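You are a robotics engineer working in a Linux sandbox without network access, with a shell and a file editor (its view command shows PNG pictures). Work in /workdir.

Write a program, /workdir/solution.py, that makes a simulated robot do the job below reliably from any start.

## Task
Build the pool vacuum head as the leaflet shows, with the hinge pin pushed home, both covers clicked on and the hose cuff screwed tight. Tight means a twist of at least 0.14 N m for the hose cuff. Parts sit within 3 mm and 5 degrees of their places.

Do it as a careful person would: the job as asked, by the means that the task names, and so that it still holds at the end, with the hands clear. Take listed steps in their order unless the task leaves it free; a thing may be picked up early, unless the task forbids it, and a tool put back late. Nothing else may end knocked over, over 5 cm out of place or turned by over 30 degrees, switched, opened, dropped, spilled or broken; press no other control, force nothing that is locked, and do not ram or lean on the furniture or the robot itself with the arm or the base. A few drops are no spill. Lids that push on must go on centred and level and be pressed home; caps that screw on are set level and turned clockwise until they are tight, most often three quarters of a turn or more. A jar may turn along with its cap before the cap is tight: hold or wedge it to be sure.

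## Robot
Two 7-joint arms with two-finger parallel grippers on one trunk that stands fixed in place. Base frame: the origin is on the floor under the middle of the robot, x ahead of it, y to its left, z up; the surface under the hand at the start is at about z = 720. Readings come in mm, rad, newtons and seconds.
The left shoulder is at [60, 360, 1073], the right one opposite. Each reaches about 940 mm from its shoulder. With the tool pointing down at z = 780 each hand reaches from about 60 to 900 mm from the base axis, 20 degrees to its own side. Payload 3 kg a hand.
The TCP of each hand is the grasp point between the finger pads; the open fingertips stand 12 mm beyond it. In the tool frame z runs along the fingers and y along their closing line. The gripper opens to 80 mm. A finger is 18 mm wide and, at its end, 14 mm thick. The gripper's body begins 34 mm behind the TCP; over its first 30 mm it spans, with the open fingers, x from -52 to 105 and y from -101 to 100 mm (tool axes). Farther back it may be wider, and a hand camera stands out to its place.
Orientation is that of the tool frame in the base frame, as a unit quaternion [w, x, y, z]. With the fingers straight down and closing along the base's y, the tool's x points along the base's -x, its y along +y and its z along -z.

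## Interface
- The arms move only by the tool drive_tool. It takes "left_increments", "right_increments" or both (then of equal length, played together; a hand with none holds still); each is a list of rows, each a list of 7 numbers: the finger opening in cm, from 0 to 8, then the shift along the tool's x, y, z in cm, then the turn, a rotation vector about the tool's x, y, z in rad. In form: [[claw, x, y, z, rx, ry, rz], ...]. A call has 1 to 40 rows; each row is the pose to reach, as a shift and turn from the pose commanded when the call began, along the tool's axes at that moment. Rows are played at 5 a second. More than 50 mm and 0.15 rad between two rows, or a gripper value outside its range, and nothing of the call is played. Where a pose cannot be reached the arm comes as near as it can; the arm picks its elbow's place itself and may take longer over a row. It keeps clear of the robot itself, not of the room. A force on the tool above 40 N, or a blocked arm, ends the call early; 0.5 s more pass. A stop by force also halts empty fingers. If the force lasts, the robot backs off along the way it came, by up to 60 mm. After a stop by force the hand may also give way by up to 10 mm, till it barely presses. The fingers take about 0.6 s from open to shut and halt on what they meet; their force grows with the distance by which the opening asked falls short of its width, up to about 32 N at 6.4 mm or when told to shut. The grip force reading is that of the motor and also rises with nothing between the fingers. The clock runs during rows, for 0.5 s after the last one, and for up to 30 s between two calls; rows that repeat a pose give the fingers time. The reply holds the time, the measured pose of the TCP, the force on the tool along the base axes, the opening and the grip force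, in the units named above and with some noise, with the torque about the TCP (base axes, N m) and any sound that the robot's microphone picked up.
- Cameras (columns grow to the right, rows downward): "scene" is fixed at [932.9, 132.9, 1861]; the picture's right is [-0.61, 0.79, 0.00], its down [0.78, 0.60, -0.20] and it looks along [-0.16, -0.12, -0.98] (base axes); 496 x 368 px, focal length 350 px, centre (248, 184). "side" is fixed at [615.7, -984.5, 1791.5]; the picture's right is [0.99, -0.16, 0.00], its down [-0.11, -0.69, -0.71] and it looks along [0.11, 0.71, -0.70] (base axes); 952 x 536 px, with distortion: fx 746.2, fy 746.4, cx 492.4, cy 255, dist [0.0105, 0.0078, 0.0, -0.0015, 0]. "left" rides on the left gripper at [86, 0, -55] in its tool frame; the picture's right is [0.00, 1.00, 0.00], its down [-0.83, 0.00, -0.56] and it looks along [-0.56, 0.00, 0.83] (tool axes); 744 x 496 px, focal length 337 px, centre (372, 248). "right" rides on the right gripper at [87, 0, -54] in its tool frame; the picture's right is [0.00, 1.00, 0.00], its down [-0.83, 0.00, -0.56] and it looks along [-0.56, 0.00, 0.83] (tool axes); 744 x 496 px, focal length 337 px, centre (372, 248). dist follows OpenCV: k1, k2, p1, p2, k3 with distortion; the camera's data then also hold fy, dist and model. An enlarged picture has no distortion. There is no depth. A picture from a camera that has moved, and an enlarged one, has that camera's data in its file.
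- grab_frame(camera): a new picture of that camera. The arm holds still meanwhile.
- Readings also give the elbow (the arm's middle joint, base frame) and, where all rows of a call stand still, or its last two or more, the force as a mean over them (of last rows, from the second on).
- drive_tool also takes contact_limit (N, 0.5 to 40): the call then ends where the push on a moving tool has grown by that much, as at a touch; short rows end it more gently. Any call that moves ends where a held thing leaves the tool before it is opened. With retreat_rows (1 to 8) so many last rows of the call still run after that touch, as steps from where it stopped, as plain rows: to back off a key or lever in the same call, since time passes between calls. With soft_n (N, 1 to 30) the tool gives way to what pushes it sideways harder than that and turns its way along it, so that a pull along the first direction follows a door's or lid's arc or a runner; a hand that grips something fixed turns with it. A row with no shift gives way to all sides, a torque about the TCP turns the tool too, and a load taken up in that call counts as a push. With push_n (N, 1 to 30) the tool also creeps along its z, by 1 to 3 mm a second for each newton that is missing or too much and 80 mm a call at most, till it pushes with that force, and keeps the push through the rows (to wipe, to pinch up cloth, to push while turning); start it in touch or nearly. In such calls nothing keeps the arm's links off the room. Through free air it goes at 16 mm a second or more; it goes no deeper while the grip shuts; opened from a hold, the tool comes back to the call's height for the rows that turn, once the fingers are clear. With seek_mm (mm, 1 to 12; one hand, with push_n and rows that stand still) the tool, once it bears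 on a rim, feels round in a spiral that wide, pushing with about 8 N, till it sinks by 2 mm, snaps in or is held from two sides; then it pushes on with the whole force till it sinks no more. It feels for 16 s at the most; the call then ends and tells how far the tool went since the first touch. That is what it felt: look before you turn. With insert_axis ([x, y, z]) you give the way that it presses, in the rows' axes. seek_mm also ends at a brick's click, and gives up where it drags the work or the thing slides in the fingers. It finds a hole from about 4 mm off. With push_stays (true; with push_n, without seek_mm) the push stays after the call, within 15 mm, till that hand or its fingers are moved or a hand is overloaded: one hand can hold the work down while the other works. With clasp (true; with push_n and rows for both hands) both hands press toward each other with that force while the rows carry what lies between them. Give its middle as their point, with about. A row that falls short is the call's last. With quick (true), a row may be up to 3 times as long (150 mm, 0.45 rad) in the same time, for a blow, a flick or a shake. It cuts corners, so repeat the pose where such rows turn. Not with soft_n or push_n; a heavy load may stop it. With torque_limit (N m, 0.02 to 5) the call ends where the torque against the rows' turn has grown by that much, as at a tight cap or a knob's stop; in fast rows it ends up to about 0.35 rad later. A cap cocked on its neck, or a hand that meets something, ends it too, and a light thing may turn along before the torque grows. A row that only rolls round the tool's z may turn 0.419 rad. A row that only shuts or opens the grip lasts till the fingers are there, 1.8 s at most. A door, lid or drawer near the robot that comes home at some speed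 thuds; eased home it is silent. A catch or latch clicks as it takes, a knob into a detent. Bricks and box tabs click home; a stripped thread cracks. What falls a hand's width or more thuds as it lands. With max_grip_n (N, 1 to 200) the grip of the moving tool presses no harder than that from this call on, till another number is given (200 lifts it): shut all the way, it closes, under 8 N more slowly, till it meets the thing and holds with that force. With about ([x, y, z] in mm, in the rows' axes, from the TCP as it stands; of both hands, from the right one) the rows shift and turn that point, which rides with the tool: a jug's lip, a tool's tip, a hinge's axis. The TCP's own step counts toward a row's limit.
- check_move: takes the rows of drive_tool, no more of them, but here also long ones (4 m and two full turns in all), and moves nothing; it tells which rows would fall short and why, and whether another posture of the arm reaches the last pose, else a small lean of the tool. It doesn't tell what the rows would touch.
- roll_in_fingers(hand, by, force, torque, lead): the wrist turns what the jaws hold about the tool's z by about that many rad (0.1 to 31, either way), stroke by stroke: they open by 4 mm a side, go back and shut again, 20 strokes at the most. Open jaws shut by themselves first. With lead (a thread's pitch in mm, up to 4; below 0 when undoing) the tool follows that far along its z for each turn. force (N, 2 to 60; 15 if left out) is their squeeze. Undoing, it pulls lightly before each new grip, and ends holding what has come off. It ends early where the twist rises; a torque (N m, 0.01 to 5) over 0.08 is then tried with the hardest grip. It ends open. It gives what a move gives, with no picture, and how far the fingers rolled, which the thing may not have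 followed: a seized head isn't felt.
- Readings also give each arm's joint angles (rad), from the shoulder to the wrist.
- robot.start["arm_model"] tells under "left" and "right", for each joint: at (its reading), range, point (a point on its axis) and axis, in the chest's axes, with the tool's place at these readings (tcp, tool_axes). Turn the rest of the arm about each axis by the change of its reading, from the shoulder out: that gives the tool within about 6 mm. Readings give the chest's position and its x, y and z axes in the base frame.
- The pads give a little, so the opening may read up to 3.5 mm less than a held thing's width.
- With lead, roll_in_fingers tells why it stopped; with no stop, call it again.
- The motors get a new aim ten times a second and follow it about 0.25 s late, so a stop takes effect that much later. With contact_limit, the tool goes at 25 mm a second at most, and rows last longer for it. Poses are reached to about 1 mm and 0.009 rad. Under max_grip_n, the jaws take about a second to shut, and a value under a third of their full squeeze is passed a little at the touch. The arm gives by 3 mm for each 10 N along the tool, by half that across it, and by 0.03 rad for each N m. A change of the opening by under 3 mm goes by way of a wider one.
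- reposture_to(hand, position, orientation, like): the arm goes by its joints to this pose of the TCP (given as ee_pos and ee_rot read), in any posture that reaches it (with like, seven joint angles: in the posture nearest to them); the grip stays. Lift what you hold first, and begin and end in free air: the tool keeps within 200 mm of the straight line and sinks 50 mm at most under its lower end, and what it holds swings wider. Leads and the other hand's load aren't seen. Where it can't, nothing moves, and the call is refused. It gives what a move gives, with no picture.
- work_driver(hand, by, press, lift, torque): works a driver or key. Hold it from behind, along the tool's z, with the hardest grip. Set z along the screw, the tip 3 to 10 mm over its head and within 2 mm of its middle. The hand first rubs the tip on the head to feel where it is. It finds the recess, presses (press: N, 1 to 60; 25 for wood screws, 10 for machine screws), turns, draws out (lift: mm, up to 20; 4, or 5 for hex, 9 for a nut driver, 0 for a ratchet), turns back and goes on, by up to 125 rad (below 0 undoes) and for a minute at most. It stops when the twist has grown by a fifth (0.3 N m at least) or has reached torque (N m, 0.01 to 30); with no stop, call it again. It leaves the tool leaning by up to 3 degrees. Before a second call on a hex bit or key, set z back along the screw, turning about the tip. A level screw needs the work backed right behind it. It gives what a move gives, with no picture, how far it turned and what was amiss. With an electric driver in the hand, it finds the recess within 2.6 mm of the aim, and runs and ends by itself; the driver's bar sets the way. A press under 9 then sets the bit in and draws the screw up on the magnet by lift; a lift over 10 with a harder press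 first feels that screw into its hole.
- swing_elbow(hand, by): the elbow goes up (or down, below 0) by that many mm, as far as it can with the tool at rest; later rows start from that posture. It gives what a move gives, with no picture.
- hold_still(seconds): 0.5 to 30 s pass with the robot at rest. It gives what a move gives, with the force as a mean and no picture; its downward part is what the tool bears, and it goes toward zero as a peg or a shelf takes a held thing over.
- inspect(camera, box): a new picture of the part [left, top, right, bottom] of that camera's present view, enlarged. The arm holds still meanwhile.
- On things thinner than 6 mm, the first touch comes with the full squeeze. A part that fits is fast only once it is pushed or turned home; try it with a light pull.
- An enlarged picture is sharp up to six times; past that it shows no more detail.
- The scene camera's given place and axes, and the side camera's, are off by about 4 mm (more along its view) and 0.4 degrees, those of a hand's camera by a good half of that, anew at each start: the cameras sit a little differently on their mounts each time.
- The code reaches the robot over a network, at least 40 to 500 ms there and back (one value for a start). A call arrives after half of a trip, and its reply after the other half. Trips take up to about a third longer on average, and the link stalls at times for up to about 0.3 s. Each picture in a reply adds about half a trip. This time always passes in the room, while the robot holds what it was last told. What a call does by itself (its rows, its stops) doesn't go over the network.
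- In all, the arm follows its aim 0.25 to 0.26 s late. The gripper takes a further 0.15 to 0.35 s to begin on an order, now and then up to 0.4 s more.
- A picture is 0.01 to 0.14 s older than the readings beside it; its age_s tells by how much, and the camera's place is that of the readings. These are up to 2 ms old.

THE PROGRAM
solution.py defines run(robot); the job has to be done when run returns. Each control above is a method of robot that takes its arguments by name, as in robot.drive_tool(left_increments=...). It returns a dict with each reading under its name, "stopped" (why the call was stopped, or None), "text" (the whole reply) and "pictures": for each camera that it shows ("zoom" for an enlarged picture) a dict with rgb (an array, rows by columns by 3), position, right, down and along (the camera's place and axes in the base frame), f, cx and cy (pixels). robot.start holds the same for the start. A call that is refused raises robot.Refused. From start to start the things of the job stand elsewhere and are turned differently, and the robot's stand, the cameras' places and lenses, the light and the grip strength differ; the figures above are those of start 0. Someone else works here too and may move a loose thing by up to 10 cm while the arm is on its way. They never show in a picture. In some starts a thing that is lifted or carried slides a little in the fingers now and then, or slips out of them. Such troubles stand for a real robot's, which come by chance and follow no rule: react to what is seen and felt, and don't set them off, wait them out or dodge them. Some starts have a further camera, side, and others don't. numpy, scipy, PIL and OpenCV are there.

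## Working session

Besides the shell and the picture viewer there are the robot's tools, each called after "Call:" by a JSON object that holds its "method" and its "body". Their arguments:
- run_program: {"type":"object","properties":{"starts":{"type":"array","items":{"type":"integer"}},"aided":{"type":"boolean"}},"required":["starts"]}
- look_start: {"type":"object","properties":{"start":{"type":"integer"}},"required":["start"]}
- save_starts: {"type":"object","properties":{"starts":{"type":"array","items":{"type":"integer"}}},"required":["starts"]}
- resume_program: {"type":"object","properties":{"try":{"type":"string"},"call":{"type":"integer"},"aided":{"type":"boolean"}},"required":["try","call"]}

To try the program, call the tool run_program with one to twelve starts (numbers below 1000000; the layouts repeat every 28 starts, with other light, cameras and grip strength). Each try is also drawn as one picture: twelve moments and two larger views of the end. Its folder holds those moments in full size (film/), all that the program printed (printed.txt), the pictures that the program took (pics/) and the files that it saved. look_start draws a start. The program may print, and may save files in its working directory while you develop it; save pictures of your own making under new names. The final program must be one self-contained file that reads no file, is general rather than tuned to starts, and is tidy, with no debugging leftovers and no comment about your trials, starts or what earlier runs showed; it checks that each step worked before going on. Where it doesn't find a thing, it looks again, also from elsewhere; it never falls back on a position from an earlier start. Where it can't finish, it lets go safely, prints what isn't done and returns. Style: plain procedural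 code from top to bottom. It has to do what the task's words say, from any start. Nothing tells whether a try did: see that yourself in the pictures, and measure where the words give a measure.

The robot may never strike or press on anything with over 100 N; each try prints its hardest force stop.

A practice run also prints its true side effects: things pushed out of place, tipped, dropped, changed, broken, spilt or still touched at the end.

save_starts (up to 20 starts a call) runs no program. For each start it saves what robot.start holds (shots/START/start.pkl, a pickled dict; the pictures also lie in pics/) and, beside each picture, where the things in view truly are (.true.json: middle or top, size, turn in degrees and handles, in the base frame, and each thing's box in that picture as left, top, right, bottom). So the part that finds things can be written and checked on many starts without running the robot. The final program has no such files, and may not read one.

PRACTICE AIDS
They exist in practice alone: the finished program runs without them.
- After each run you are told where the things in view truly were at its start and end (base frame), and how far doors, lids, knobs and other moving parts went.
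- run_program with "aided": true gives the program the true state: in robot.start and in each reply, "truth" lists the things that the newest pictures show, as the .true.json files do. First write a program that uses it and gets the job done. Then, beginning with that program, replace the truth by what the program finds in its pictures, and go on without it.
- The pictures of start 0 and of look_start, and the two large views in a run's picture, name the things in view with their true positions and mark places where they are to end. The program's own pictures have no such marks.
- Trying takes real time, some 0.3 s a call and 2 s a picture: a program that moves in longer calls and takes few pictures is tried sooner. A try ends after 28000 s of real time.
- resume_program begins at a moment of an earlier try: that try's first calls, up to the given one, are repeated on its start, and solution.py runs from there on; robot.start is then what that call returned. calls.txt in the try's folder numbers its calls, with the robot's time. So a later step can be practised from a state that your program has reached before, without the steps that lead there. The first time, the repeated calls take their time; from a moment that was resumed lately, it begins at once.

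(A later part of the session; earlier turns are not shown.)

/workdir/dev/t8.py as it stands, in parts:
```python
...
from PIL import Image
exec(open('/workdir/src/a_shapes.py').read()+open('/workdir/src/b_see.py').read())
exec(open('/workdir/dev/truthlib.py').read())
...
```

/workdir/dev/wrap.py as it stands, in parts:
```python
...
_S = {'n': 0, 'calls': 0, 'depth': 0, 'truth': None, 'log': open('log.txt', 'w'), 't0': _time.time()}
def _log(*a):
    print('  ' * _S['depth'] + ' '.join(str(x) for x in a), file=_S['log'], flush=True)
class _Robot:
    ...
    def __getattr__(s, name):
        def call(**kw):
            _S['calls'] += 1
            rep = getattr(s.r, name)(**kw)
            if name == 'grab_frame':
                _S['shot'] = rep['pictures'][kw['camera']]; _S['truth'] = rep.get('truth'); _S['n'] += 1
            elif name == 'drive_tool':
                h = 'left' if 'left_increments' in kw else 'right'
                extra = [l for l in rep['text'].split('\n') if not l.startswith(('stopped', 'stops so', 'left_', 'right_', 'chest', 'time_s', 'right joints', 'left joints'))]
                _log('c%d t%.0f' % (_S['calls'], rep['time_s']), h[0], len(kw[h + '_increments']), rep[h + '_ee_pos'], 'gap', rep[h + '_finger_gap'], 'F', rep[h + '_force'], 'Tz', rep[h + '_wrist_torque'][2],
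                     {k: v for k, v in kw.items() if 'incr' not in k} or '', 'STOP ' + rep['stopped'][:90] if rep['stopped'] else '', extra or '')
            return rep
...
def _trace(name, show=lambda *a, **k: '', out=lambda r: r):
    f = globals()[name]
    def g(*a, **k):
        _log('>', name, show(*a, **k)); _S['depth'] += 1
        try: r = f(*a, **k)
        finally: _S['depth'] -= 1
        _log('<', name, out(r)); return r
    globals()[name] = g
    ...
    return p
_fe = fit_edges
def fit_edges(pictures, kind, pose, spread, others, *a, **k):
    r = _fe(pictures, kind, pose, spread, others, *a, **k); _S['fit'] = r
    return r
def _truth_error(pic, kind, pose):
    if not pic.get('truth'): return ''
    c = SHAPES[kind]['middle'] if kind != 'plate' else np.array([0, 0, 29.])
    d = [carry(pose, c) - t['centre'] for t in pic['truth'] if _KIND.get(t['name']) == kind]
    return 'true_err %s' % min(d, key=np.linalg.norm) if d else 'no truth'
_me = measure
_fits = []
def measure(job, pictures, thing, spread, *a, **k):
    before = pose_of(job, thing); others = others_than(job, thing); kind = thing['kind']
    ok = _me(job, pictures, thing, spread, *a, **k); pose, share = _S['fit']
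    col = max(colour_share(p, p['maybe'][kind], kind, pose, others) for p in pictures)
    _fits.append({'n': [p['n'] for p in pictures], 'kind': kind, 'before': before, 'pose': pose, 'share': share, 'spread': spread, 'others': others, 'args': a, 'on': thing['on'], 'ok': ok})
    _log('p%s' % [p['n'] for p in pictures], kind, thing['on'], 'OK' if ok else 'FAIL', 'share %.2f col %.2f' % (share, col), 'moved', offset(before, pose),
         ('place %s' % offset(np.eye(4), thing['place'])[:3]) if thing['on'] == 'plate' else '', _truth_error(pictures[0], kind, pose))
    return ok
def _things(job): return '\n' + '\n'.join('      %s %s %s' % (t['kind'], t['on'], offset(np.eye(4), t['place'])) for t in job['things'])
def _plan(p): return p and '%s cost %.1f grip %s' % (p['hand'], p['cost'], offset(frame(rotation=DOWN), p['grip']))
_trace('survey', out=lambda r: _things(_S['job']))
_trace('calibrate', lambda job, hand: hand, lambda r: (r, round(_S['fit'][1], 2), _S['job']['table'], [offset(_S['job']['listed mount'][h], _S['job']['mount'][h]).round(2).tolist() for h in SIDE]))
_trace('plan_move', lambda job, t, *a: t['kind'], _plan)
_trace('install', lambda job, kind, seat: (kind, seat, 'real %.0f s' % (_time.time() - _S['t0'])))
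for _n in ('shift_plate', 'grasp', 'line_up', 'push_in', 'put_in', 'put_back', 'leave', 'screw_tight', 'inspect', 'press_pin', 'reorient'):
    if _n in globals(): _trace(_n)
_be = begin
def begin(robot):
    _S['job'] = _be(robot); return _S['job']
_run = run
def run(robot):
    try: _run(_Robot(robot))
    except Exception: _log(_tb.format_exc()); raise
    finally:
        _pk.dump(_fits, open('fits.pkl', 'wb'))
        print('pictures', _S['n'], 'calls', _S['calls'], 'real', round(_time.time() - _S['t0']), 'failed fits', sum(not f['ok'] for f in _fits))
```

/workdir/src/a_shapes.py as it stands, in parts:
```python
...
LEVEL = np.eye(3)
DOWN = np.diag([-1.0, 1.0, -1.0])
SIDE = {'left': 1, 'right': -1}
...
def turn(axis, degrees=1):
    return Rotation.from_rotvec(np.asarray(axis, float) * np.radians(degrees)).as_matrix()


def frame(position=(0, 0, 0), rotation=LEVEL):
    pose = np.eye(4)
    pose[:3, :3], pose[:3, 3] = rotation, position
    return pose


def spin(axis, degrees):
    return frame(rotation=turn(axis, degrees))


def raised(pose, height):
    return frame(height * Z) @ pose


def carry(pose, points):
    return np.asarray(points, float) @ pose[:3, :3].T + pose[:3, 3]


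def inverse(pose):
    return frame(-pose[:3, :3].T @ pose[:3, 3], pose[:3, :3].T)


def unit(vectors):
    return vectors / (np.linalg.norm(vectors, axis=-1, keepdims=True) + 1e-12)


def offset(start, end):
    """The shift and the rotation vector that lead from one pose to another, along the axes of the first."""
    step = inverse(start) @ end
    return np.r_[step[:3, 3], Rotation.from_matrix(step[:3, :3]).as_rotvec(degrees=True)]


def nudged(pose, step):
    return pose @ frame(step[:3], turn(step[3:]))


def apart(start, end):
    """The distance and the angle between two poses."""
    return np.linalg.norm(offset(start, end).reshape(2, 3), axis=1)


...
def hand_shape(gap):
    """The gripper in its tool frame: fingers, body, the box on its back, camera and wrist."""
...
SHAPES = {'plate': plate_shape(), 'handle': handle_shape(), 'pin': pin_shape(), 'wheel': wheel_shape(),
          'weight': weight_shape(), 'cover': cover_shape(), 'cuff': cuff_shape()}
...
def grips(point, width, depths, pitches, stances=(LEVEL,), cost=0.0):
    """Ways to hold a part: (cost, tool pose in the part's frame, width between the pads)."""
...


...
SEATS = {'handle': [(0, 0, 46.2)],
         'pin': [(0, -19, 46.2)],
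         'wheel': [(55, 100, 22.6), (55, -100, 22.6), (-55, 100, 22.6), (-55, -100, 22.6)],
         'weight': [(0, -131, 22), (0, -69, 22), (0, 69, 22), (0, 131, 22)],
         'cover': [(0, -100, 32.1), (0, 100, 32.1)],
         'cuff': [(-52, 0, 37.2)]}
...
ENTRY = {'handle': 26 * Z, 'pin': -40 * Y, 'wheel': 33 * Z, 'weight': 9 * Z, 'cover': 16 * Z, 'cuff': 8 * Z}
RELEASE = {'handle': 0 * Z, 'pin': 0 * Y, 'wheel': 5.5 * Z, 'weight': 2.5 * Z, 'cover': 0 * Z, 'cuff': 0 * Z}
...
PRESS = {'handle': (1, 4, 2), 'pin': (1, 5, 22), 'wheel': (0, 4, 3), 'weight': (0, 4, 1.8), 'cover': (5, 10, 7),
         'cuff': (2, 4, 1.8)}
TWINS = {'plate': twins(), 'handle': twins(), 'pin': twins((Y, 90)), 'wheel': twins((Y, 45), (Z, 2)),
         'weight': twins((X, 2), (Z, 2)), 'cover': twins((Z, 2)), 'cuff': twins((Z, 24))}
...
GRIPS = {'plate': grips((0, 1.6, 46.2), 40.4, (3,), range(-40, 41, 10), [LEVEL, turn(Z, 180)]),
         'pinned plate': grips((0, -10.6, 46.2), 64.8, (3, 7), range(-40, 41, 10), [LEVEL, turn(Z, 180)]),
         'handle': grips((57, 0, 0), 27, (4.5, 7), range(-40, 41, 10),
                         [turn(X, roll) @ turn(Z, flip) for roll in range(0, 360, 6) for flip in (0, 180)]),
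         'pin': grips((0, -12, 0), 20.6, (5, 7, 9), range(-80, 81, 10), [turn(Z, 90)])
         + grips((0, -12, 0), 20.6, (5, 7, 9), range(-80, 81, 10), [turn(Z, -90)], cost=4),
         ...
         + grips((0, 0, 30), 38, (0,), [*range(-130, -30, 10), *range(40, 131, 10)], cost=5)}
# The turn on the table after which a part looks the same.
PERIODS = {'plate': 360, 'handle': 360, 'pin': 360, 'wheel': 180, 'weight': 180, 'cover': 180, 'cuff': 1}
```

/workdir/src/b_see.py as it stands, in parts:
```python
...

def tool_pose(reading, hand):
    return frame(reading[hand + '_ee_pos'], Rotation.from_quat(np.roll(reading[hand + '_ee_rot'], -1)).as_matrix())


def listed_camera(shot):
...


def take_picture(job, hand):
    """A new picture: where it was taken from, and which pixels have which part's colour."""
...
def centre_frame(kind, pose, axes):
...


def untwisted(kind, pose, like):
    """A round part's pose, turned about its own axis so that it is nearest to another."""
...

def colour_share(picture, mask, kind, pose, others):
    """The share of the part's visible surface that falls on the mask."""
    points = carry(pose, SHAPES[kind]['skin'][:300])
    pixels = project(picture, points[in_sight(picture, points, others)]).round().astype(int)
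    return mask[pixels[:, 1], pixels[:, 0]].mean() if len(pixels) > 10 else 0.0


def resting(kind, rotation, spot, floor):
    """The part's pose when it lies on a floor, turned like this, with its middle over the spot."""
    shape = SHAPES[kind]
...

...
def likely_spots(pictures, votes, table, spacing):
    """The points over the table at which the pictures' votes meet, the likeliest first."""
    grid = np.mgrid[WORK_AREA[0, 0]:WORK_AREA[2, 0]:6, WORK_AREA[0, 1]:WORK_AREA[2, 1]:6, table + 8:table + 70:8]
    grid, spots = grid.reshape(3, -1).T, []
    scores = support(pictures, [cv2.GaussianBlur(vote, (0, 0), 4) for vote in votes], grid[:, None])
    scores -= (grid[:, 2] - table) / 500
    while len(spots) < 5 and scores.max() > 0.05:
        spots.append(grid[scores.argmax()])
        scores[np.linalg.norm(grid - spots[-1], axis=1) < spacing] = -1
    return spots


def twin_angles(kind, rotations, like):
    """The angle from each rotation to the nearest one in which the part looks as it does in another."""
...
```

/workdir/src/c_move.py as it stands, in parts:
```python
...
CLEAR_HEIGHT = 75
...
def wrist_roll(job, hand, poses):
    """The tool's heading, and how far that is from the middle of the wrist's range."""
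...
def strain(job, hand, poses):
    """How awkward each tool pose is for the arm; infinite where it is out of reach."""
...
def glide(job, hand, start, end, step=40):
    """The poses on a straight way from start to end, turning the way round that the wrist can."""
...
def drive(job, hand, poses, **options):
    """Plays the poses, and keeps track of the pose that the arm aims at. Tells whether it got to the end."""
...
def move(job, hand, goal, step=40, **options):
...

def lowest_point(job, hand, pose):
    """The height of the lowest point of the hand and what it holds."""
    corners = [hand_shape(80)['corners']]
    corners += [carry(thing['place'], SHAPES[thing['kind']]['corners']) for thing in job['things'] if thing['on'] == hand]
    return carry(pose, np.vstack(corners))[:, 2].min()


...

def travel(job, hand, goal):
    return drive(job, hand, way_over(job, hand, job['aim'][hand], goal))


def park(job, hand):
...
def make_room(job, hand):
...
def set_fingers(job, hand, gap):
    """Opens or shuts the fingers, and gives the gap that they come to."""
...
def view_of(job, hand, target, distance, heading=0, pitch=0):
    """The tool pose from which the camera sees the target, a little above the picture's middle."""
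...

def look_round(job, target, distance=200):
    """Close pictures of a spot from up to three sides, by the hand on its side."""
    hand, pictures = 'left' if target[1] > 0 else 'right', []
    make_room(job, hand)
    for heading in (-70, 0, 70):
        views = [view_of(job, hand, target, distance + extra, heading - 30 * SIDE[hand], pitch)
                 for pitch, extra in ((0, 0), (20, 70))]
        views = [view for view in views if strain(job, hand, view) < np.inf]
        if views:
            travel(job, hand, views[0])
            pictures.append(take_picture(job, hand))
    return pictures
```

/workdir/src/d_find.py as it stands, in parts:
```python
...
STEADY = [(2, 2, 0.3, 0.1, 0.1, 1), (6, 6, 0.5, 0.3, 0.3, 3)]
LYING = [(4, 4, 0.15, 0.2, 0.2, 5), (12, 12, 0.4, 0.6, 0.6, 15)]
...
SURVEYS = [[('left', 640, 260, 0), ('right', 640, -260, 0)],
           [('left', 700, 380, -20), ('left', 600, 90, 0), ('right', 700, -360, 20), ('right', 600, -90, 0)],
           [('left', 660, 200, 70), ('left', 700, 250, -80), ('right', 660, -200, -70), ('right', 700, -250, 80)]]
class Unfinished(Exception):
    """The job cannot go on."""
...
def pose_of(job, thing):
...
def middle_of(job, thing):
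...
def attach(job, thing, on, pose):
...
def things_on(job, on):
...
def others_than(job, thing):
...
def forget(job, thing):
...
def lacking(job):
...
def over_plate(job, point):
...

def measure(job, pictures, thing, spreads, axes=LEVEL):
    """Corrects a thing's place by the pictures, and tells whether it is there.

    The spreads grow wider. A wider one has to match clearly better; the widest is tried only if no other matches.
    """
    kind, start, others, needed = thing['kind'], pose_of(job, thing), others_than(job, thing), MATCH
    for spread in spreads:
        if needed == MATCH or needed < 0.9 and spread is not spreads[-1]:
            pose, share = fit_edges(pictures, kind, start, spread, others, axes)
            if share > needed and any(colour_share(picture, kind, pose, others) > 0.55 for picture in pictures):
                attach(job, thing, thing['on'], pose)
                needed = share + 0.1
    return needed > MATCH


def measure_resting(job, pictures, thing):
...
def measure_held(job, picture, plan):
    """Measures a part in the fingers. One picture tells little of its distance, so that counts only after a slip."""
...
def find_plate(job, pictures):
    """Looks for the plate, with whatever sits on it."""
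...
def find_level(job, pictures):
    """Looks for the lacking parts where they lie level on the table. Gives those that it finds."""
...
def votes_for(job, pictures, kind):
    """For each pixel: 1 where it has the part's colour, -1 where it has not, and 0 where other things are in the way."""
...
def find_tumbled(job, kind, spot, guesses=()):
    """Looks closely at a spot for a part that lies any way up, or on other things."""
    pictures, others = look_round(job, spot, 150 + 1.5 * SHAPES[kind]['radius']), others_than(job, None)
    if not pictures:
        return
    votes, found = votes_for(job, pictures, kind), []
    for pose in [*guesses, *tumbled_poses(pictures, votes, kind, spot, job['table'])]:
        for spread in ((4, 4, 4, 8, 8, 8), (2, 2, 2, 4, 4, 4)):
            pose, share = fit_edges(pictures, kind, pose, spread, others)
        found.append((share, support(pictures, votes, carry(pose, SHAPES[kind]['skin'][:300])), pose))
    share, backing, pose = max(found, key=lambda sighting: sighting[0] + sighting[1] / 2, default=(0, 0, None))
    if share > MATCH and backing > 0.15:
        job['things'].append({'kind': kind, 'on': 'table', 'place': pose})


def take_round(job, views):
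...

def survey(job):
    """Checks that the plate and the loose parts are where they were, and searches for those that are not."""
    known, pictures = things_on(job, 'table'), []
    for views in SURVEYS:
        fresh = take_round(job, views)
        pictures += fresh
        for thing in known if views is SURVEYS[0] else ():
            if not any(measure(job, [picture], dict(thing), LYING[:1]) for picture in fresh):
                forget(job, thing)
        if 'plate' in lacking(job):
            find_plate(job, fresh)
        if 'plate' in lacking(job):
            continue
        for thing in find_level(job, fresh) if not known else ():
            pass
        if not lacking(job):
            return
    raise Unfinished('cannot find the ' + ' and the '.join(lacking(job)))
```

```bash
cd /workdir && python - <<'E'
p='src/a_shapes.py'; s=open(p).read()
s=s.replace('''# The turn on the table after''','''# Further ways to hold a part, good only for setting it aside.
SPARE_GRIPS = {'handle': grips((100, 0, 0), 27, (4.5, 8), range(-40, 41, 20),
                               [turn(X, roll) @ turn(Z, flip) for roll in range(0, 360, 10) for flip in (0, 180)]),
               'pin': [grip for along in (14, 28) for side in (90, -90)
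                       for grip in grips((0, along, 0), 8, (5, 9), range(-90, 91, 15), [turn(Z, side)], cost=5)],
               'wheel': grips((0, 0, 0), 20, (19, 24), (0,)),
               'weight': [grip for along in (-18, 0, 18) for width, roll in ((20, 0), (16, 90))
                          for grip in grips((along, 0, 0), width, (11, 14), range(-90, 90, 10), [turn(X, roll)])],
               'cover': [],
               'cuff': grips((0, 0, 9), 46, (0, 6), range(-180, 180, 15))}
# The turn on the table after''')
open(p,'w').write(s)

p='src/b_see.py'; s=open(p).read()
s=s.replace('''def colour_share(picture, mask, kind, pose, others):
    """The share of the part's visible surface that falls on the mask."""''','''def colour_share(picture, kind, pose, others):
    """The share of the part's visible surface that may have its colour in the picture."""''')
s=s.replace("return mask[pixels[:, 1], pixels[:, 0]].mean() if","return picture['maybe'][kind][pixels[:, 1], pixels[:, 0]].mean() if")
s=s.replace('''def tool_pose(''','''def headroom(points, table):
    """How far points are above the table, and above the leaflet and stock that stand behind the parts."""
    x, y, z = np.moveaxis(points, -1, 0)
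    return z - table - 1.4 * np.maximum(x - np.where(abs(y - 50) < 290, 940, 1000), 0)


def tool_pose(''',1)
s=s.replace('''    grid, spots = grid.reshape(3, -1).T, []
''','''    grid = grid.reshape(3, -1).T
    grid, spots = grid[headroom(grid, table) > 0], []
''')
open(p,'w').write(s)

p='src/c_move.py'; s=open(p).read()
old=s[s.index("def lowest_point"):s.index("def travel")]
new='''def lifted_clear(job, hand, pose):
    """The pose, raised till the hand and what it holds are above everything on the table."""
    corners = [hand_shape(80)['corners']]
    corners += [carry(thing['place'], SHAPES[thing['kind']]['corners']) for thing in job['things'] if thing['on'] == hand]
    points = carry(pose, np.vstack(corners))
    return raised(pose, max(0, job['table'] + CLEAR_HEIGHT - points[:, 2].min(), 5 - headroom(points, job['table']).min()))


def way_over(job, hand, start, goal):
    """The poses that lead up, over everything on the table, and down to the goal."""
    corners = [start, *(lifted_clear(job, hand, pose) for pose in [start, *glide(job, hand, start, goal, 35)]), goal]
    return [pose for a, b in zip(corners, corners[1:]) if apart(a, b).max() > 0.01
            for pose in glide(job, hand, a, b, 45)] + [goal] * 2


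'''
s=s.replace(old,new)
old=s[s.index("def look_round"):]
new='''def look_round(job, target, distance):
    """Close pictures of a spot from up to three sides, by the hand on its side."""
    hand, pictures = 'left' if target[1] > 0 else 'right', []
    make_room(job, hand)
    for heading in (-70, 0, 70):
        views = [lifted_clear(job, hand, view_of(job, hand, target, distance + extra, heading - 30 * SIDE[hand], pitch))
                 for pitch, extra in ((0, 0), (20, 70))]
        views = [view for view in views if strain(job, hand, view) < np.inf]
        if views:
            travel(job, hand, views[0])
            pictures.append(take_picture(job, hand))
    return pictures
'''
s=s.replace(old,new)
open(p,'w').write(s)

p='src/d_find.py'; s=open(p).read()
s=s.replace("""        job['things'].append({'kind': kind, 'on': 'table', 'place': pose})
""","""        thing = {'kind': kind}
        attach(job, thing, 'plate' if over_plate(job, carry(pose, SHAPES[kind]['middle'])) else 'table', pose)
        job['things'].append(thing)


def find_again(job, thing):
    forget(job, thing)
    find_tumbled(job, thing['kind'], middle_of(job, thing), [pose_of(job, thing)])


def covered(job, thing):
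    return thing['kind'] in ('wheel', 'weight') and any(
        other['kind'] == 'cover' and np.linalg.norm(middle_of(job, other) - middle_of(job, thing)) < 65
        for other in job['things'])


def inspect(job):
    \"\"\"Measures the plate and the parts on it from several sides, and forgets what is not there.\"\"\"
    pictures = look_round(job, middle_of(job, job['plate']), 250)
    if not measure(job, pictures, job['plate'], STEADY):
        forget(job, job['plate'])
        return
    for thing in things_on(job, 'plate'):
        if not (covered(job, thing) or measure_resting(job, pictures, thing)):
            forget(job, thing)
""")
s=s[:s.index("def survey")]+'''def survey(job):
    """Checks that the plate and all parts are where they were, and searches for those that are not."""
    first_time, pictures = not job['things'], []
    for views in SURVEYS:
        fresh = take_round(job, views)
        for thing in () if pictures else things_on(job, 'table'):
            if not any(measure(job, [picture], thing, LYING[:1]) for picture in fresh):
                forget(job, thing)
        pictures += fresh
        if 'plate' in lacking(job):
            find_plate(job, fresh)
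        if 'plate' in lacking(job):
            continue
        for thing in find_level(job, fresh):
            if not first_time:
                find_again(job, thing)
        for kind in () if first_time and views is SURVEYS[0] else lacking(job):
            for spot in likely_spots(pictures, votes_for(job, pictures, kind), job['table'], SHAPES[kind]['radius'] + 20):
                if kind in lacking(job):
                    find_tumbled(job, kind, spot)
        if not lacking(job):
            break
    missing = lacking(job)
    if 'plate' not in missing and things_on(job, 'plate'):
        inspect(job)
    if missing and missing == job['missing']:
        raise Unfinished('cannot find the ' + ' and the '.join(missing))
    job['missing'] = missing


def calibrate(job, hand):
    """Measures how the camera really sits on the hand, and the table's height, from views round the plate."""
    plate, pictures = job['plate'], []
    make_room(job, hand)
    target = carry(plate['place'], (0, 40 * SIDE[hand], 20))
    for heading, pitch, distance in ((0, 0, 260), (0, 25, 240), (70, 0, 220), (0, -20, 200), (-70, 0, 220)):
        travel(job, hand, view_of(job, hand, target, distance, heading - 30 * SIDE[hand], pitch))
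        pictures.append(take_picture(job, hand))
    for spread in ((3, 3, 3, 0.1, 0.1, 1), (1, 1, 3, 0.1, 0.1, 0.3)):
        pose, share = fit_edges(pictures, 'plate', plate['place'], spread, others_than(job, plate),
                                mount_spread=(2, 2, 3, 0.3, 0.3, 0.3))
    if share < 0.5:
        return False
    for thing in job['things']:
        thing['place'] = raised(thing['place'], pose[2, 3] - job['table'])
    plate['place'], job['table'] = pose, pose[2, 3]
    job['mount'][hand] = inverse(pictures[0]['tool']) @ pictures[0]['camera']
    return True
'''
open(p,'w').write(s)
E
cat > src/e_plan.py <<'E'


# ---------------------------------------------------------------- Choosing hand and grip

PICK_ROOM, RELEASE_ROOM = 14, 7
HOME = np.array([660, -10, 0])   # x, y and heading at which both hands reach all of the plate


def cloud_of(parts):
    return np.vstack([np.zeros((0, 3))] + [carry(pose, np.vstack([SHAPES[kind]['skin'], SHAPES[kind]['points']]))
                                           for kind, pose in parts])


def clearance(tool, gap, cloud):
    """How near the hand comes to any of the points."""
    shape = hand_shape(round(gap))
    local = carry(inverse(tool), cloud)
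    local = local[(abs(local[:, :2]) < 115).all(1) & (local[:, 2] < 22)]
    return min((local @ planes[:, :3].T + planes[:, 3]).max(1).min(initial=10) for planes in shape['planes'])


def crowding(job, tool, gap, cloud, own):
    """How close the hand comes, on its way down, to the table and the cloud. It must not touch its own part either."""
    room = headroom(carry(tool, hand_shape(round(gap))['corners']), job['table']).min()
    for height in (0, 12, 28, 50):
        if room > 1.5:
            room = min(room, clearance(raised(tool, height), gap, cloud))
        if room <= 1.5 or clearance(raised(tool, height), gap, own) < 1:
            return np.inf
    return max(0, 8 - room) ** 2 / 8


def plan_move(job, thing, goal, choices, whim=0):
    """The easiest way to take a part to the goal: the hand, the grip, and the part's twin at either end.

    A part at the edge of reach may be picked a little askew; the fingers turn it straight as they shut.
    The whim adds chance to the costs, so that a way that has failed is not chosen again and again.
    """
    kind, ends = thing['kind'], (pose_of(job, thing), goal)
    centre = inverse(ends[0]) @ centre_frame(kind, ends[0], LEVEL)
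    turns = np.vstack([centre @ spin(Z, skew) @ inverse(centre) @ TWINS[kind] for skew in (0, -12, 12)])
    holds = turns @ np.array([tool for _, tool, _ in choices])[:, None]
    cloud = cloud_of([(other['kind'], pose_of(job, other)) for other in job['things']
                      if other is not thing and other['on'] != kind])
    own = cloud_of([(kind, np.eye(4))] + [(other['kind'], other['place']) for other in things_on(job, kind)])
    costs = np.array([[strain(job, hand, end @ holds) for end in ends] for hand in SIDE])
    costs[..., len(TWINS[kind]):] += np.array([10, np.inf])[:, None, None]
    for k, end in enumerate(ends):
        heights = (end @ holds)[..., 2, :] @ np.c_[hand_shape(0)['corners'], np.ones(len(hand_shape(0)['corners']))].T
        costs[:, k, heights.min(-1) < job['table'] + 1.5] = np.inf
    fixed = [cost for cost, _, _ in choices] + job['chance'].uniform(0, whim, (2, len(choices)))
    checked = np.zeros(costs.shape[1:], bool)
    for _ in range(600):
        totals = costs.min(3).sum(1) + fixed
        arm, grip = np.unravel_index(totals.argmin(), totals.shape)
        if totals[arm, grip] == np.inf:
            break
        twin, (_, tool, width) = costs[arm, :, grip].argmin(1), choices[grip]
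        if checked[(0, 1), grip, twin].all():
            return {'hand': list(SIDE)[arm], 'thing': thing, 'grip': tool, 'width': width, 'goal': goal,
                    'cost': totals[arm, grip], 'pick': turns[twin[0]], 'put': turns[twin[1]]}
        if clearance(tool, width + RELEASE_ROOM, own) < 1:
            costs[:, :, grip] = np.inf
        for end, room in enumerate((PICK_ROOM, RELEASE_ROOM)):
            if not checked[end, grip, twin[end]]:
                checked[end, grip, twin[end]] = True
                costs[:, end, grip, twin[end]] += crowding(job, ends[end] @ holds[grip, twin[end]], width + room,
                                                           cloud, carry(ends[end], own))
    return None


def plate_at(job, x, y, heading):
    return frame((x, y, job['table']), turn(Z, heading))


def room_beside(plate, points):
    return (abs(carry(inverse(plate), points)[:, :2]) - (90, 150)).max(1).min(initial=99)


def loose_parts(job):
    return [thing for thing in things_on(job, 'table') if thing is not job['plate']]


def plate_path(job):
    """Small steps, clear of the loose parts and the wheels' rest, that take the plate as near to home as it gets."""
    start = pose_of(job, job['plate'])
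    obstacles = job['rest'] + [(thing['kind'], thing['place']) for thing in loose_parts(job)]
    corners = np.vstack([carry(pose, SHAPES[kind]['corners']) for kind, pose in obstacles])
    origin = np.array([*start[:2, 3], np.degrees(np.arctan2(start[1, 0], start[0, 0]))])

    def place(cell):
        return plate_at(job, *(origin + np.multiply(cell, (5, 5, 2))))

    @lru_cache(None)
    def room(cell):
        return room_beside(place(cell), corners)

    def cost(cell):
        away = np.linalg.norm((origin + np.multiply(cell, (5, 5, 2)) - HOME) * (1, 1, 2))
        return away + 2 * max(0, 45 - room(cell))

    paths, frontier = {(0, 0, 0): [place((0, 0, 0))]}, [(0, 0, 0)]
    for _ in range(1500):
        if not frontier or cost(frontier[0]) < 4.1:
            break
        cell = frontier.pop(0)
        for step in product((-1, 0, 1), repeat=3):
            near = tuple(np.add(cell, step))
            if near not in paths and room(near) >= min(14, room(cell)):
                paths[near] = paths[cell] + [place(near)]
                insort(frontier, near, key=cost)
    return paths[min(paths, key=cost)]


def free_spot(job, thing, near):
    """A spot on the table close to a given one, with room for the part and out of the plate's way."""
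    cloud = cloud_of(others_than(job, thing) + job['rest'] + [('plate', plate_at(job, *HOME))])[::20, :2]
    spots = np.array(list(product(range(630, 840, 20), range(-420, 461, 20))))
    room = np.linalg.norm(spots[:, None] - cloud, axis=2).min(1) - SHAPES[thing['kind']]['radius']
    return spots[(np.linalg.norm(spots - near[:2], axis=1) + 20 * np.maximum(45 - room, 0)).argmin()]


def righted(kind, rotation, share):
    """The rotation, tilted by a share of the way to how the part stands when it is built in."""
    ups = TWINS[kind][:, 2, :3] @ rotation.T
    up = ups[ups[:, 2].argmax()]
    return turn(unit(np.cross(up, Z) + 1e-6 * X), share * np.degrees(np.arccos(min(up[2], 1)))) @ rotation


def plan_aside(job, thing, whim):
    """A way to take a part to a free spot, turning it as nearly upright as one grip allows."""
    kind, here = thing['kind'], middle_of(job, thing)
    spot = free_spot(job, thing, np.array([680, np.clip(here[1], -260, 260)]))
    for share in (1, 0.8, 0.62, 0.45, 0.3, 0):
        rotation = righted(kind, pose_of(job, thing)[:3, :3], share)
        goals = [resting(kind, turn(Z, yaw) @ rotation, spot, job['table'] + 1) for yaw in (0, 90, 180, 270)]
        plans = [plan for goal in goals if (plan := plan_move(job, thing, goal, GRIPS[kind] + SPARE_GRIPS[kind], whim))]
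        if plans:
            return min(plans, key=lambda plan: plan['cost'])
    return None
E
cat > src/f_do.py <<'E'


# ---------------------------------------------------------------- Picking and placing

def over(job, thing, grip):
    """The tool's pose over a part, with the fingertips just above it."""
    tool = pose_of(job, thing) @ grip
    top = carry(pose_of(job, thing), SHAPES[thing['kind']]['corners'])[:, 2].max()
    return raised(tool, top + 22 - tool[2, 3])


def holding(job, plan):
    return -5 < job['reading'][plan['hand'] + '_finger_gap'] - plan['width'] < 4


def let_go(job, hand, gap):
    """Opens the fingers and draws them straight up."""
    for thing in things_on(job, hand):
        attach(job, thing, 'table', pose_of(job, thing))
    set_fingers(job, hand, gap)
    move(job, hand, raised(job['aim'][hand], 45), 15)


def locate(job, hand, thing):
    """Takes a picture and measures a resting part in it, and the plate if it is on that."""
    pictures = [take_picture(job, hand)]
    return ((thing['on'] == 'table' or measure(job, pictures, job['plate'], STEADY))
            and measure_resting(job, pictures, thing))


def grasp(job, plan):
    """Looks at a part from two heights, comes down on it and shuts the fingers. Tells whether they hold it."""
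    hand, thing, grip = plan['hand'], plan['thing'], plan['pick'] @ plan['grip']
    make_room(job, hand)
    job['gap'][hand] = min(plan['width'] + PICK_ROOM, 80)
    travel(job, hand, raised(over(job, thing, grip), 70))
    for _ in range(2):
        if not (locate(job, hand, thing) and move(job, hand, over(job, thing, grip))):
            return False
    plan['origin'] = pose_of(job, thing) @ plan['pick']
    if move(job, hand, pose_of(job, thing) @ grip, contact_limit=5):
        set_fingers(job, hand, 0)
        if holding(job, plan):
            slack = offset(job['tool'][hand], plan['origin'] @ plan['grip']) * (1, 0, 1, 0, 1, 0)
            plan['gripped'] = nudged(np.eye(4), slack) @ inverse(plan['grip'])
            thing.update(on=hand, place=plan['gripped'])
            return True
    let_go(job, hand, plan['width'] + PICK_ROOM)
    if thing is not job['plate']:
        find_again(job, thing)
    return False


def lift(job, plan):
    """Lifts the held part a little, and tells whether it comes free."""
    hand, start = plan['hand'], job['aim'][plan['hand']]
    if move(job, hand, raised(start, 16), 8) and job['reading'][hand + '_mean force'][2] > -3.2:
        return holding(job, plan)
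    if holding(job, plan):
        move(job, hand, start, contact_limit=8)
    return False


def set_down(job, plan, goal):
    """Lowers the held part onto the table and looks at how it lies. One that is stuck or lost is just let go."""
    hand, thing = plan['hand'], plan['thing']
    tool = goal @ inverse(thing['place'])
    if holding(job, plan) and lift(job, plan) and travel(job, hand, raised(tool, 25)):
        move(job, hand, raised(tool, -3), contact_limit=4)
    held = holding(job, plan)
    let_go(job, hand, plan['width'] + PICK_ROOM)
    if held:
        find_again(job, thing)
    else:
        forget(job, thing)


def shift_plate(job, press_pin=False):
    """Slides the plate, held by its hinge, toward home. Tells whether it did.

    With the pin in, that grip presses it home, and the fingers' gap shows that it is.
    """
    plate, path = job['plate'], plate_path(job)
    pinned = any(thing['kind'] == 'pin' and started_in(job, thing, SEATS['pin'][0]) for thing in job['things'])
    plan = (len(path) > 3 or press_pin) and plan_move(job, plate, path[-1], GRIPS['pinned plate' if pinned else 'plate'])
    if not plan:
        return False
    if not grasp(job, plan):
        forget(job, plate)
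        return True
    hand, path = plan['hand'], plate_path(job)
    if pinned and job['reading'][hand + '_finger_gap'] < plan['width'] + 1:
        pin = next(thing for thing in things_on(job, 'plate') if thing['kind'] == 'pin')
        pin.update(place=frame(SEATS['pin'][0]), pressed=True)
    drive(job, hand, [raised(pose @ plan['grip'], 3) for pose in path] + [path[-1] @ plan['grip']] * 3, contact_limit=12)
    let_go(job, hand, plan['width'] + PICK_ROOM)
    if not measure(job, [take_picture(job, hand)], plate, STEADY):
        forget(job, plate)
    return True


def make_way(job, thing, whim):
    """For want of a way to the seat: shifts the plate, or else sets aside what keeps it from home, or the part."""
    if not shift_plate(job):
        blocking = [other for other in loose_parts(job)
                    if room_beside(plate_at(job, *HOME), carry(other['place'], SHAPES[other['kind']]['corners'])) < 14]
        plan = next((plan for other in blocking + [thing] if (plan := plan_aside(job, other, whim))), None)
        if plan and grasp(job, plan):
            set_down(job, plan, plan['goal'] @ plan['put'])
        else:
            survey(job)


# ---------------------------------------------------------------- Seating the parts

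def seat_error(job, thing, seat):
    """How far a part is short of its seat along its way in, how far it is beside that way, and at what angle."""
    kind, place = thing['kind'], inverse(pose_of(job, job['plate'])) @ pose_of(job, thing)
    middle, way = SHAPES[kind]['middle'], unit(ENTRY[kind])
    shift = carry(place, middle) - middle - seat
    angle = twin_angles(kind, untwisted(kind, place, np.eye(4))[:3, :3], LEVEL)
    return shift @ way, np.linalg.norm(np.cross(shift, way)), angle


def sits_in(job, thing, seat):
    short, beside, angle = seat_error(job, thing, seat)
    return -9 < short < 2.2 and beside < 2.5 and angle < 4.5 and (thing['kind'] != 'cover' or 'pressed' in thing)


def started_in(job, thing, seat):
    """Whether a pin or cover has begun its way in, so that it only needs a push."""
    short, beside, angle = seat_error(job, thing, seat)
    return (thing['kind'] in ('pin', 'cover') and -3 < short < np.linalg.norm(ENTRY[thing['kind']]) - 6
            and beside < 3.5 and angle < 12)


def tool_for(job, plan, seat, shift):
    return pose_of(job, job['plate']) @ frame(seat + shift) @ plan['put'] @ inverse(plan['thing']['place'])


def measure_both(job, plan):
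    """Measures the plate and the held part in one picture, and tells whether both are there."""
    if not holding(job, plan):
        return False
    picture = take_picture(job, plan['hand'])
    if not measure(job, [picture], job['plate'], STEADY):
        forget(job, job['plate'])
        return False
    return measure_held(job, picture, plan)


def line_up(job, plan, seat):
    """Brings the held part to where its way into the seat begins. Tells whether it got there."""
    hand, entry = plan['hand'], ENTRY[plan['thing']['kind']]
    for _ in range(4):
        if not measure_both(job, plan):
            return False
        goal = tool_for(job, plan, seat, entry)
        near = (apart(job['tool'][hand], goal) < (2.5, 2)).all()
        if not move(job, hand, goal, contact_limit=4):
            return False
        if near:
            break
    return True


def push_in(job, plan, seat):
    """Moves the held part along its way into the seat. Tells whether it went far enough to be let go."""
    hand, thing = plan['hand'], plan['thing']
    kind = thing['kind']
    extra, force, slack = PRESS[kind]
    way, release = pose_of(job, job['plate'])[:3, :3] @ unit(ENTRY[kind]), np.linalg.norm(RELEASE[kind])
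    for stage in (20, release - extra) if kind == 'pin' else (release - extra,):
        goal = frame(min(0, stage - seat_error(job, thing, seat)[0]) * way) @ job['aim'][hand]
        free = move(job, hand, goal, 2.5, contact_limit=force)
        if 'snap' in job['reading']['text'] or not free and plan['pushes']:
            thing['pressed'] = True
        if not measure_both(job, plan) or seat_error(job, thing, seat)[0] > release + slack + 1:
            return False
    return True


def put_in(job, plan, seat):
    """Takes the held part to its seat and pushes it in. Tells whether it may be let go there."""
    hand, kind = plan['hand'], plan['thing']['kind']
    plan['pushes'] = started_in(job, plan['thing'], seat)
    if plan['pushes']:
        return push_in(job, plan, seat)
    if not (lift(job, plan) and travel(job, hand, tool_for(job, plan, seat, ENTRY[kind] + 20 * Z))):
        return False
    for _ in range(3):
        if not line_up(job, plan, seat):
            return False
        start = job['aim'][hand]
        if push_in(job, plan, seat):
            return True
        move(job, hand, start, 10)
    return False


def leave(job, plan, seat):
    """Lets go of the part in its seat, and looks at how it lies."""
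    hand, thing = plan['hand'], plan['thing']
    let_go(job, hand, plan['width'] + RELEASE_ROOM)
    attach(job, thing, 'plate', raised(pose_of(job, thing), -np.linalg.norm(RELEASE[thing['kind']])))
    job['gap'][hand] = 70
    move(job, hand, raised(job['aim'][hand], 5))
    if not (locate(job, hand, thing) and sits_in(job, thing, seat)):
        inspect(job)


def give_up(job, plan):
    """Returns the held part to the table, near where it came from, and looks everything over."""
    thing = plan['thing']
    if holding(job, plan) and lacking(job) and lift(job, plan):
        survey(job)
    here = carry(plan['origin'], SHAPES[thing['kind']]['middle'])
    set_down(job, plan, resting(thing['kind'], plan['origin'][:3, :3], free_spot(job, thing, here), job['table']))
    survey(job)


def install(job, kind, seat, whim):
    """One attempt to get a part of this kind into the seat. Parts that lie astray on the plate go first."""
    spare = [thing for thing in job['things']
             if thing['kind'] == kind and not any(sits_in(job, thing, other) for other in SEATS[kind])]
    spare = ([thing for thing in spare if started_in(job, thing, seat)]
             or [thing for thing in spare if thing['on'] == 'plate'] or spare)
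    goal = pose_of(job, job['plate']) @ frame(seat + RELEASE[kind])
    plans = [plan for thing in spare if (plan := plan_move(job, thing, goal, GRIPS[kind], whim))]
    plan = min(plans, key=lambda plan: plan['cost'], default=None)
    if not plan:
        make_way(job, spare[0], whim)
    elif not grasp(job, plan):
        survey(job)
    elif put_in(job, plan, seat):
        leave(job, plan, seat)
    else:
        give_up(job, plan)


def empty_seats(job):
    return [(kind, seat) for kind, seats in SEATS.items() for seat in seats
            if not any(thing['kind'] == kind and sits_in(job, thing, seat) for thing in job['things'])]


def assemble(job, last_kind):
    """Fills the seats in the leaflet's order, up to those of this kind."""
    kinds, attempts = list(SEATS)[:list(SEATS).index(last_kind) + 1], []
    while steps := [step for step in empty_seats(job) if step[0] in kinds]:
        if attempts.count(steps[0]) > 14:
            raise Unfinished(f'the {steps[0][0]} does not go into its seat')
        if lacking(job):
            survey(job)
        else:
            install(job, *steps[0], 3 * attempts.count(steps[0]))
        attempts.append(steps[0])


def press_pin(job):
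    for _ in range(4):
        assemble(job, 'pin')
        if lacking(job):
            survey(job)
        elif any(thing['kind'] == 'pin' and 'pressed' in thing for thing in job['things']):
            return
        else:
            shift_plate(job, True)
    raise Unfinished('the pin does not go home')


# ---------------------------------------------------------------- Screwing

def cuff_grip(job, hand, cuff, roll):
    """The tool upright on the cuff, at this roll from the middle of the wrist's range."""
    spot = carry(pose_of(job, job['plate']), [*SEATS['cuff'][0][:2], cuff['place'][2, 3] + 45])
    heading, present = wrist_roll(job, hand, frame(spot, DOWN))
    return frame(spot, turn(Z, heading - present + roll) @ DOWN)


def twist(job, hand):
    return job['reading'][hand + '_wrist_torque'][2]


def screw_tight(job):
    """Turns the cuff clockwise, stroke by stroke, pressing the plate to the table, until the twist shows it tight."""
    cuff = next(thing for thing in job['things'] if thing['kind'] == 'cuff')
    hand = min(SIDE, key=lambda hand: strain(job, hand, cuff_grip(job, hand, cuff, 0)))
    make_room(job, hand)
    job['gap'][hand] = 50
    travel(job, hand, raised(cuff_grip(job, hand, cuff, 115), 35))
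    for stroke in range(9):
        if not measure(job, [take_picture(job, hand)], job['plate'], STEADY):
            break
        move(job, hand, cuff_grip(job, hand, cuff, 115), contact_limit=5)
        if not 33 < set_fingers(job, hand, 0) < 42:
            break
        push, start = 18 if stroke else 4, job['aim'][hand]
        drive(job, hand, [start] * 5, push_n=push)
        start = job['aim'][hand]
        free = drive(job, hand, [start @ spin(Z, 10 * k) for k in range(1, 24)], push_n=push, torque_limit=0.25)
        if not free:
            start = job['aim'][hand]
            drive(job, hand, [start] * 4 + [start @ spin(Z, 2 * k) for k in range(1, 6)] + [start @ spin(Z, 10)] * 3,
                  push_n=18)
        tight = twist(job, hand) > 0.22
        move(job, hand, job['tool'][hand])
        cuff['place'] = frame([*SEATS['cuff'][0][:2], job['tool'][hand][2, 3] - job['table'] - 45])
        set_fingers(job, hand, 50)
        if tight:
            let_go(job, hand, 50)
            return
        move(job, hand, cuff_grip(job, hand, cuff, 115))
    let_go(job, hand, 50)
    raise Unfinished('the cuff is not tight')


# ---------------------------------------------------------------- The job

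def begin(robot):
    start = robot.start
    tools = {hand: tool_pose(start, hand) for hand in SIDE}
    mounts = {hand: inverse(tools[hand]) @ listed_camera(start['pictures'][hand]) for hand in SIDE}
    return {'robot': robot, 'reading': start, 'chest': np.array(start['chest position']), 'table': 720.0,
            'tool': tools, 'aim': dict(tools), 'gap': dict.fromkeys(SIDE, 80), 'listed mount': mounts,
            'mount': dict(mounts), 'wood': {}, 'plate': {'kind': 'plate', 'on': 'table', 'place': np.eye(4)},
            'things': [], 'missing': [], 'rest': [], 'chance': np.random.default_rng(0)}


def find_all(job):
    while lacking(job):
        survey(job)


def build(job):
    find_all(job)
    job['rest'] = [(thing['kind'], thing['place']) for thing in job['things'] if thing['kind'] == 'wheel']
    for _ in range(3):
        shift_plate(job)
        if not lacking(job):
            break
        find_all(job)
    for hand in SIDE:
        if not any(calibrate(job, hand) or survey(job) for _ in range(3)):
            raise Unfinished('cannot measure the plate')
    press_pin(job)
    assemble(job, 'weight')
    inspect(job)
    assemble(job, 'cuff')
    screw_tight(job)
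    inspect(job)
    assemble(job, 'cuff')


def run(robot):
    job = begin(robot)
    try:
        build(job)
    except Unfinished as reason:
        print('Not done:', reason)
    for hand in SIDE:
        park(job, hand)
E
python - <<'E'
p='/workdir/dev/wrap.py'; s=open(p).read()
old=s[s.index("_fe = fit_edges"):s.index("def _truth_error")]
s=s.replace(old,'''_fe = fit_edges
_S['tries'] = []
def fit_edges(pictures, kind, pose, spread, others, *a, **k):
    r = _fe(pictures, kind, pose, spread, others, *a, **k); _S['fit'] = r; _S['tries'].append(r); _S['pics'] = pictures
    return r
''')
old=s[s.index("def measure(job"):s.index("def _things")]
s=s.replace(old,'''def measure(job, pictures, thing, spread, *a, **k):
    before = pose_of(job, thing); others = others_than(job, thing); kind = thing['kind']; _S['tries'] = []
    ok = _me(job, pictures, thing, spread, *a, **k); pose = pose_of(job, thing) if ok else _S['fit'][0]
    col = max(colour_share(p, kind, pose, others) for p in pictures)
    _fits.append({'n': [p['n'] for p in pictures], 'kind': kind, 'before': before, 'pose': pose, 'spread': spread, 'others': others, 'args': a, 'on': thing['on'], 'ok': ok})
    _log('p%s' % [p['n'] for p in pictures], kind, thing['on'], 'OK' if ok else 'FAIL', 'share', '/'.join('%.2f%s' % (r[1], '*' * np.allclose(r[0], pose)) for r in _S['tries']), 'col %.2f' % col, 'moved', offset(before, pose),
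         ('place %s' % offset(np.eye(4), thing['place'])[:3]) if thing['on'] == 'plate' else '', _truth_error(pictures[0], kind, pose))
    return ok
_ft = find_tumbled
def find_tumbled(job, kind, spot, guesses=()):
    n = len(job['things']); _S['tries'] = []; others = others_than(job, None); t0 = _time.time()
    _log('> find_tumbled', kind, spot); _S['depth'] += 1
    try: _ft(job, kind, spot, guesses)
    finally: _S['depth'] -= 1
    ok = len(job['things']) > n; tries = _S['tries'][1::2]
    if tries:
        pose = pose_of(job, job['things'][-1]) if ok else max(tries, key=lambda r: r[1])[0]
        _fits.append({'n': [p['n'] for p in _S['pics']], 'kind': kind, 'before': pose, 'pose': pose, 'others': others, 'on': 'tumbled', 'ok': ok})
        _log('< find_tumbled', ok, [p['n'] for p in _S['pics']], '/'.join('%.2f%s' % (r[1], '*' * np.allclose(r[0], pose)) for r in tries), offset(np.eye(4), pose), _truth_error(_S['pics'][0], kind, pose), '%.0fs' % (_time.time() - t0))
''')
s=s.replace("_trace('install', lambda job, kind, seat: (kind, seat,","_trace('install', lambda job, kind, seat, whim: (kind, seat, whim,")
s=s.replace("'put_back', 'leave', 'screw_tight', 'inspect', 'press_pin', 'reorient'","'give_up', 'set_down', 'make_way', 'leave', 'screw_tight', 'inspect', 'press_pin', 'find_plate'")
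s=s.replace("_trace('plan_move', lambda job, t, *a: t['kind'], _plan)","""_gr = grasp
def grasp(job, plan):
    _log('plan', plan['thing']['kind'], middle_of(job, plan['thing']), _plan(plan)); return _gr(job, plan)""")
s=s.replace("'\\n' + '\\n'.join('      %s %s %s' % (t['kind'], t['on'], offset(np.eye(4), t['place'])) for t in job['things'])","'lacking %s ' % lacking(job) + ' '.join('%s%s' % (t['kind'], middle_of(job, t).round().astype(int)) for t in things_on(job, 'table'))")
s=s.replace("'STOP ' + rep['stopped'][:90]","'STOP ' + rep['stopped'].split(':')[-1][:40]")
s=s.replace("'failed fits', sum(not f['ok'] for f in _fits))","'failed fits', sum(not f['ok'] for f in _fits), {k: open('log.txt').read().count(v) for k, v in dict(drops='left the tool', surveys='> survey', inspects='> inspect', installs='> install', aside='> make_way', pushes='> push_in').items()})")
open(p,'w').write(s)
E
grep -n "heard" runs/020_start0/log.txt | cut -c1-60,190-260; sh dev/mk.sh; python -c "exec(open('solution.py').read())"; rm -f log.txt
```

```text
813:      c416 t727 l 11 [661.0, -103.9, 778.7] gap 13.1 F [sked; the c ['heard: snap']
```

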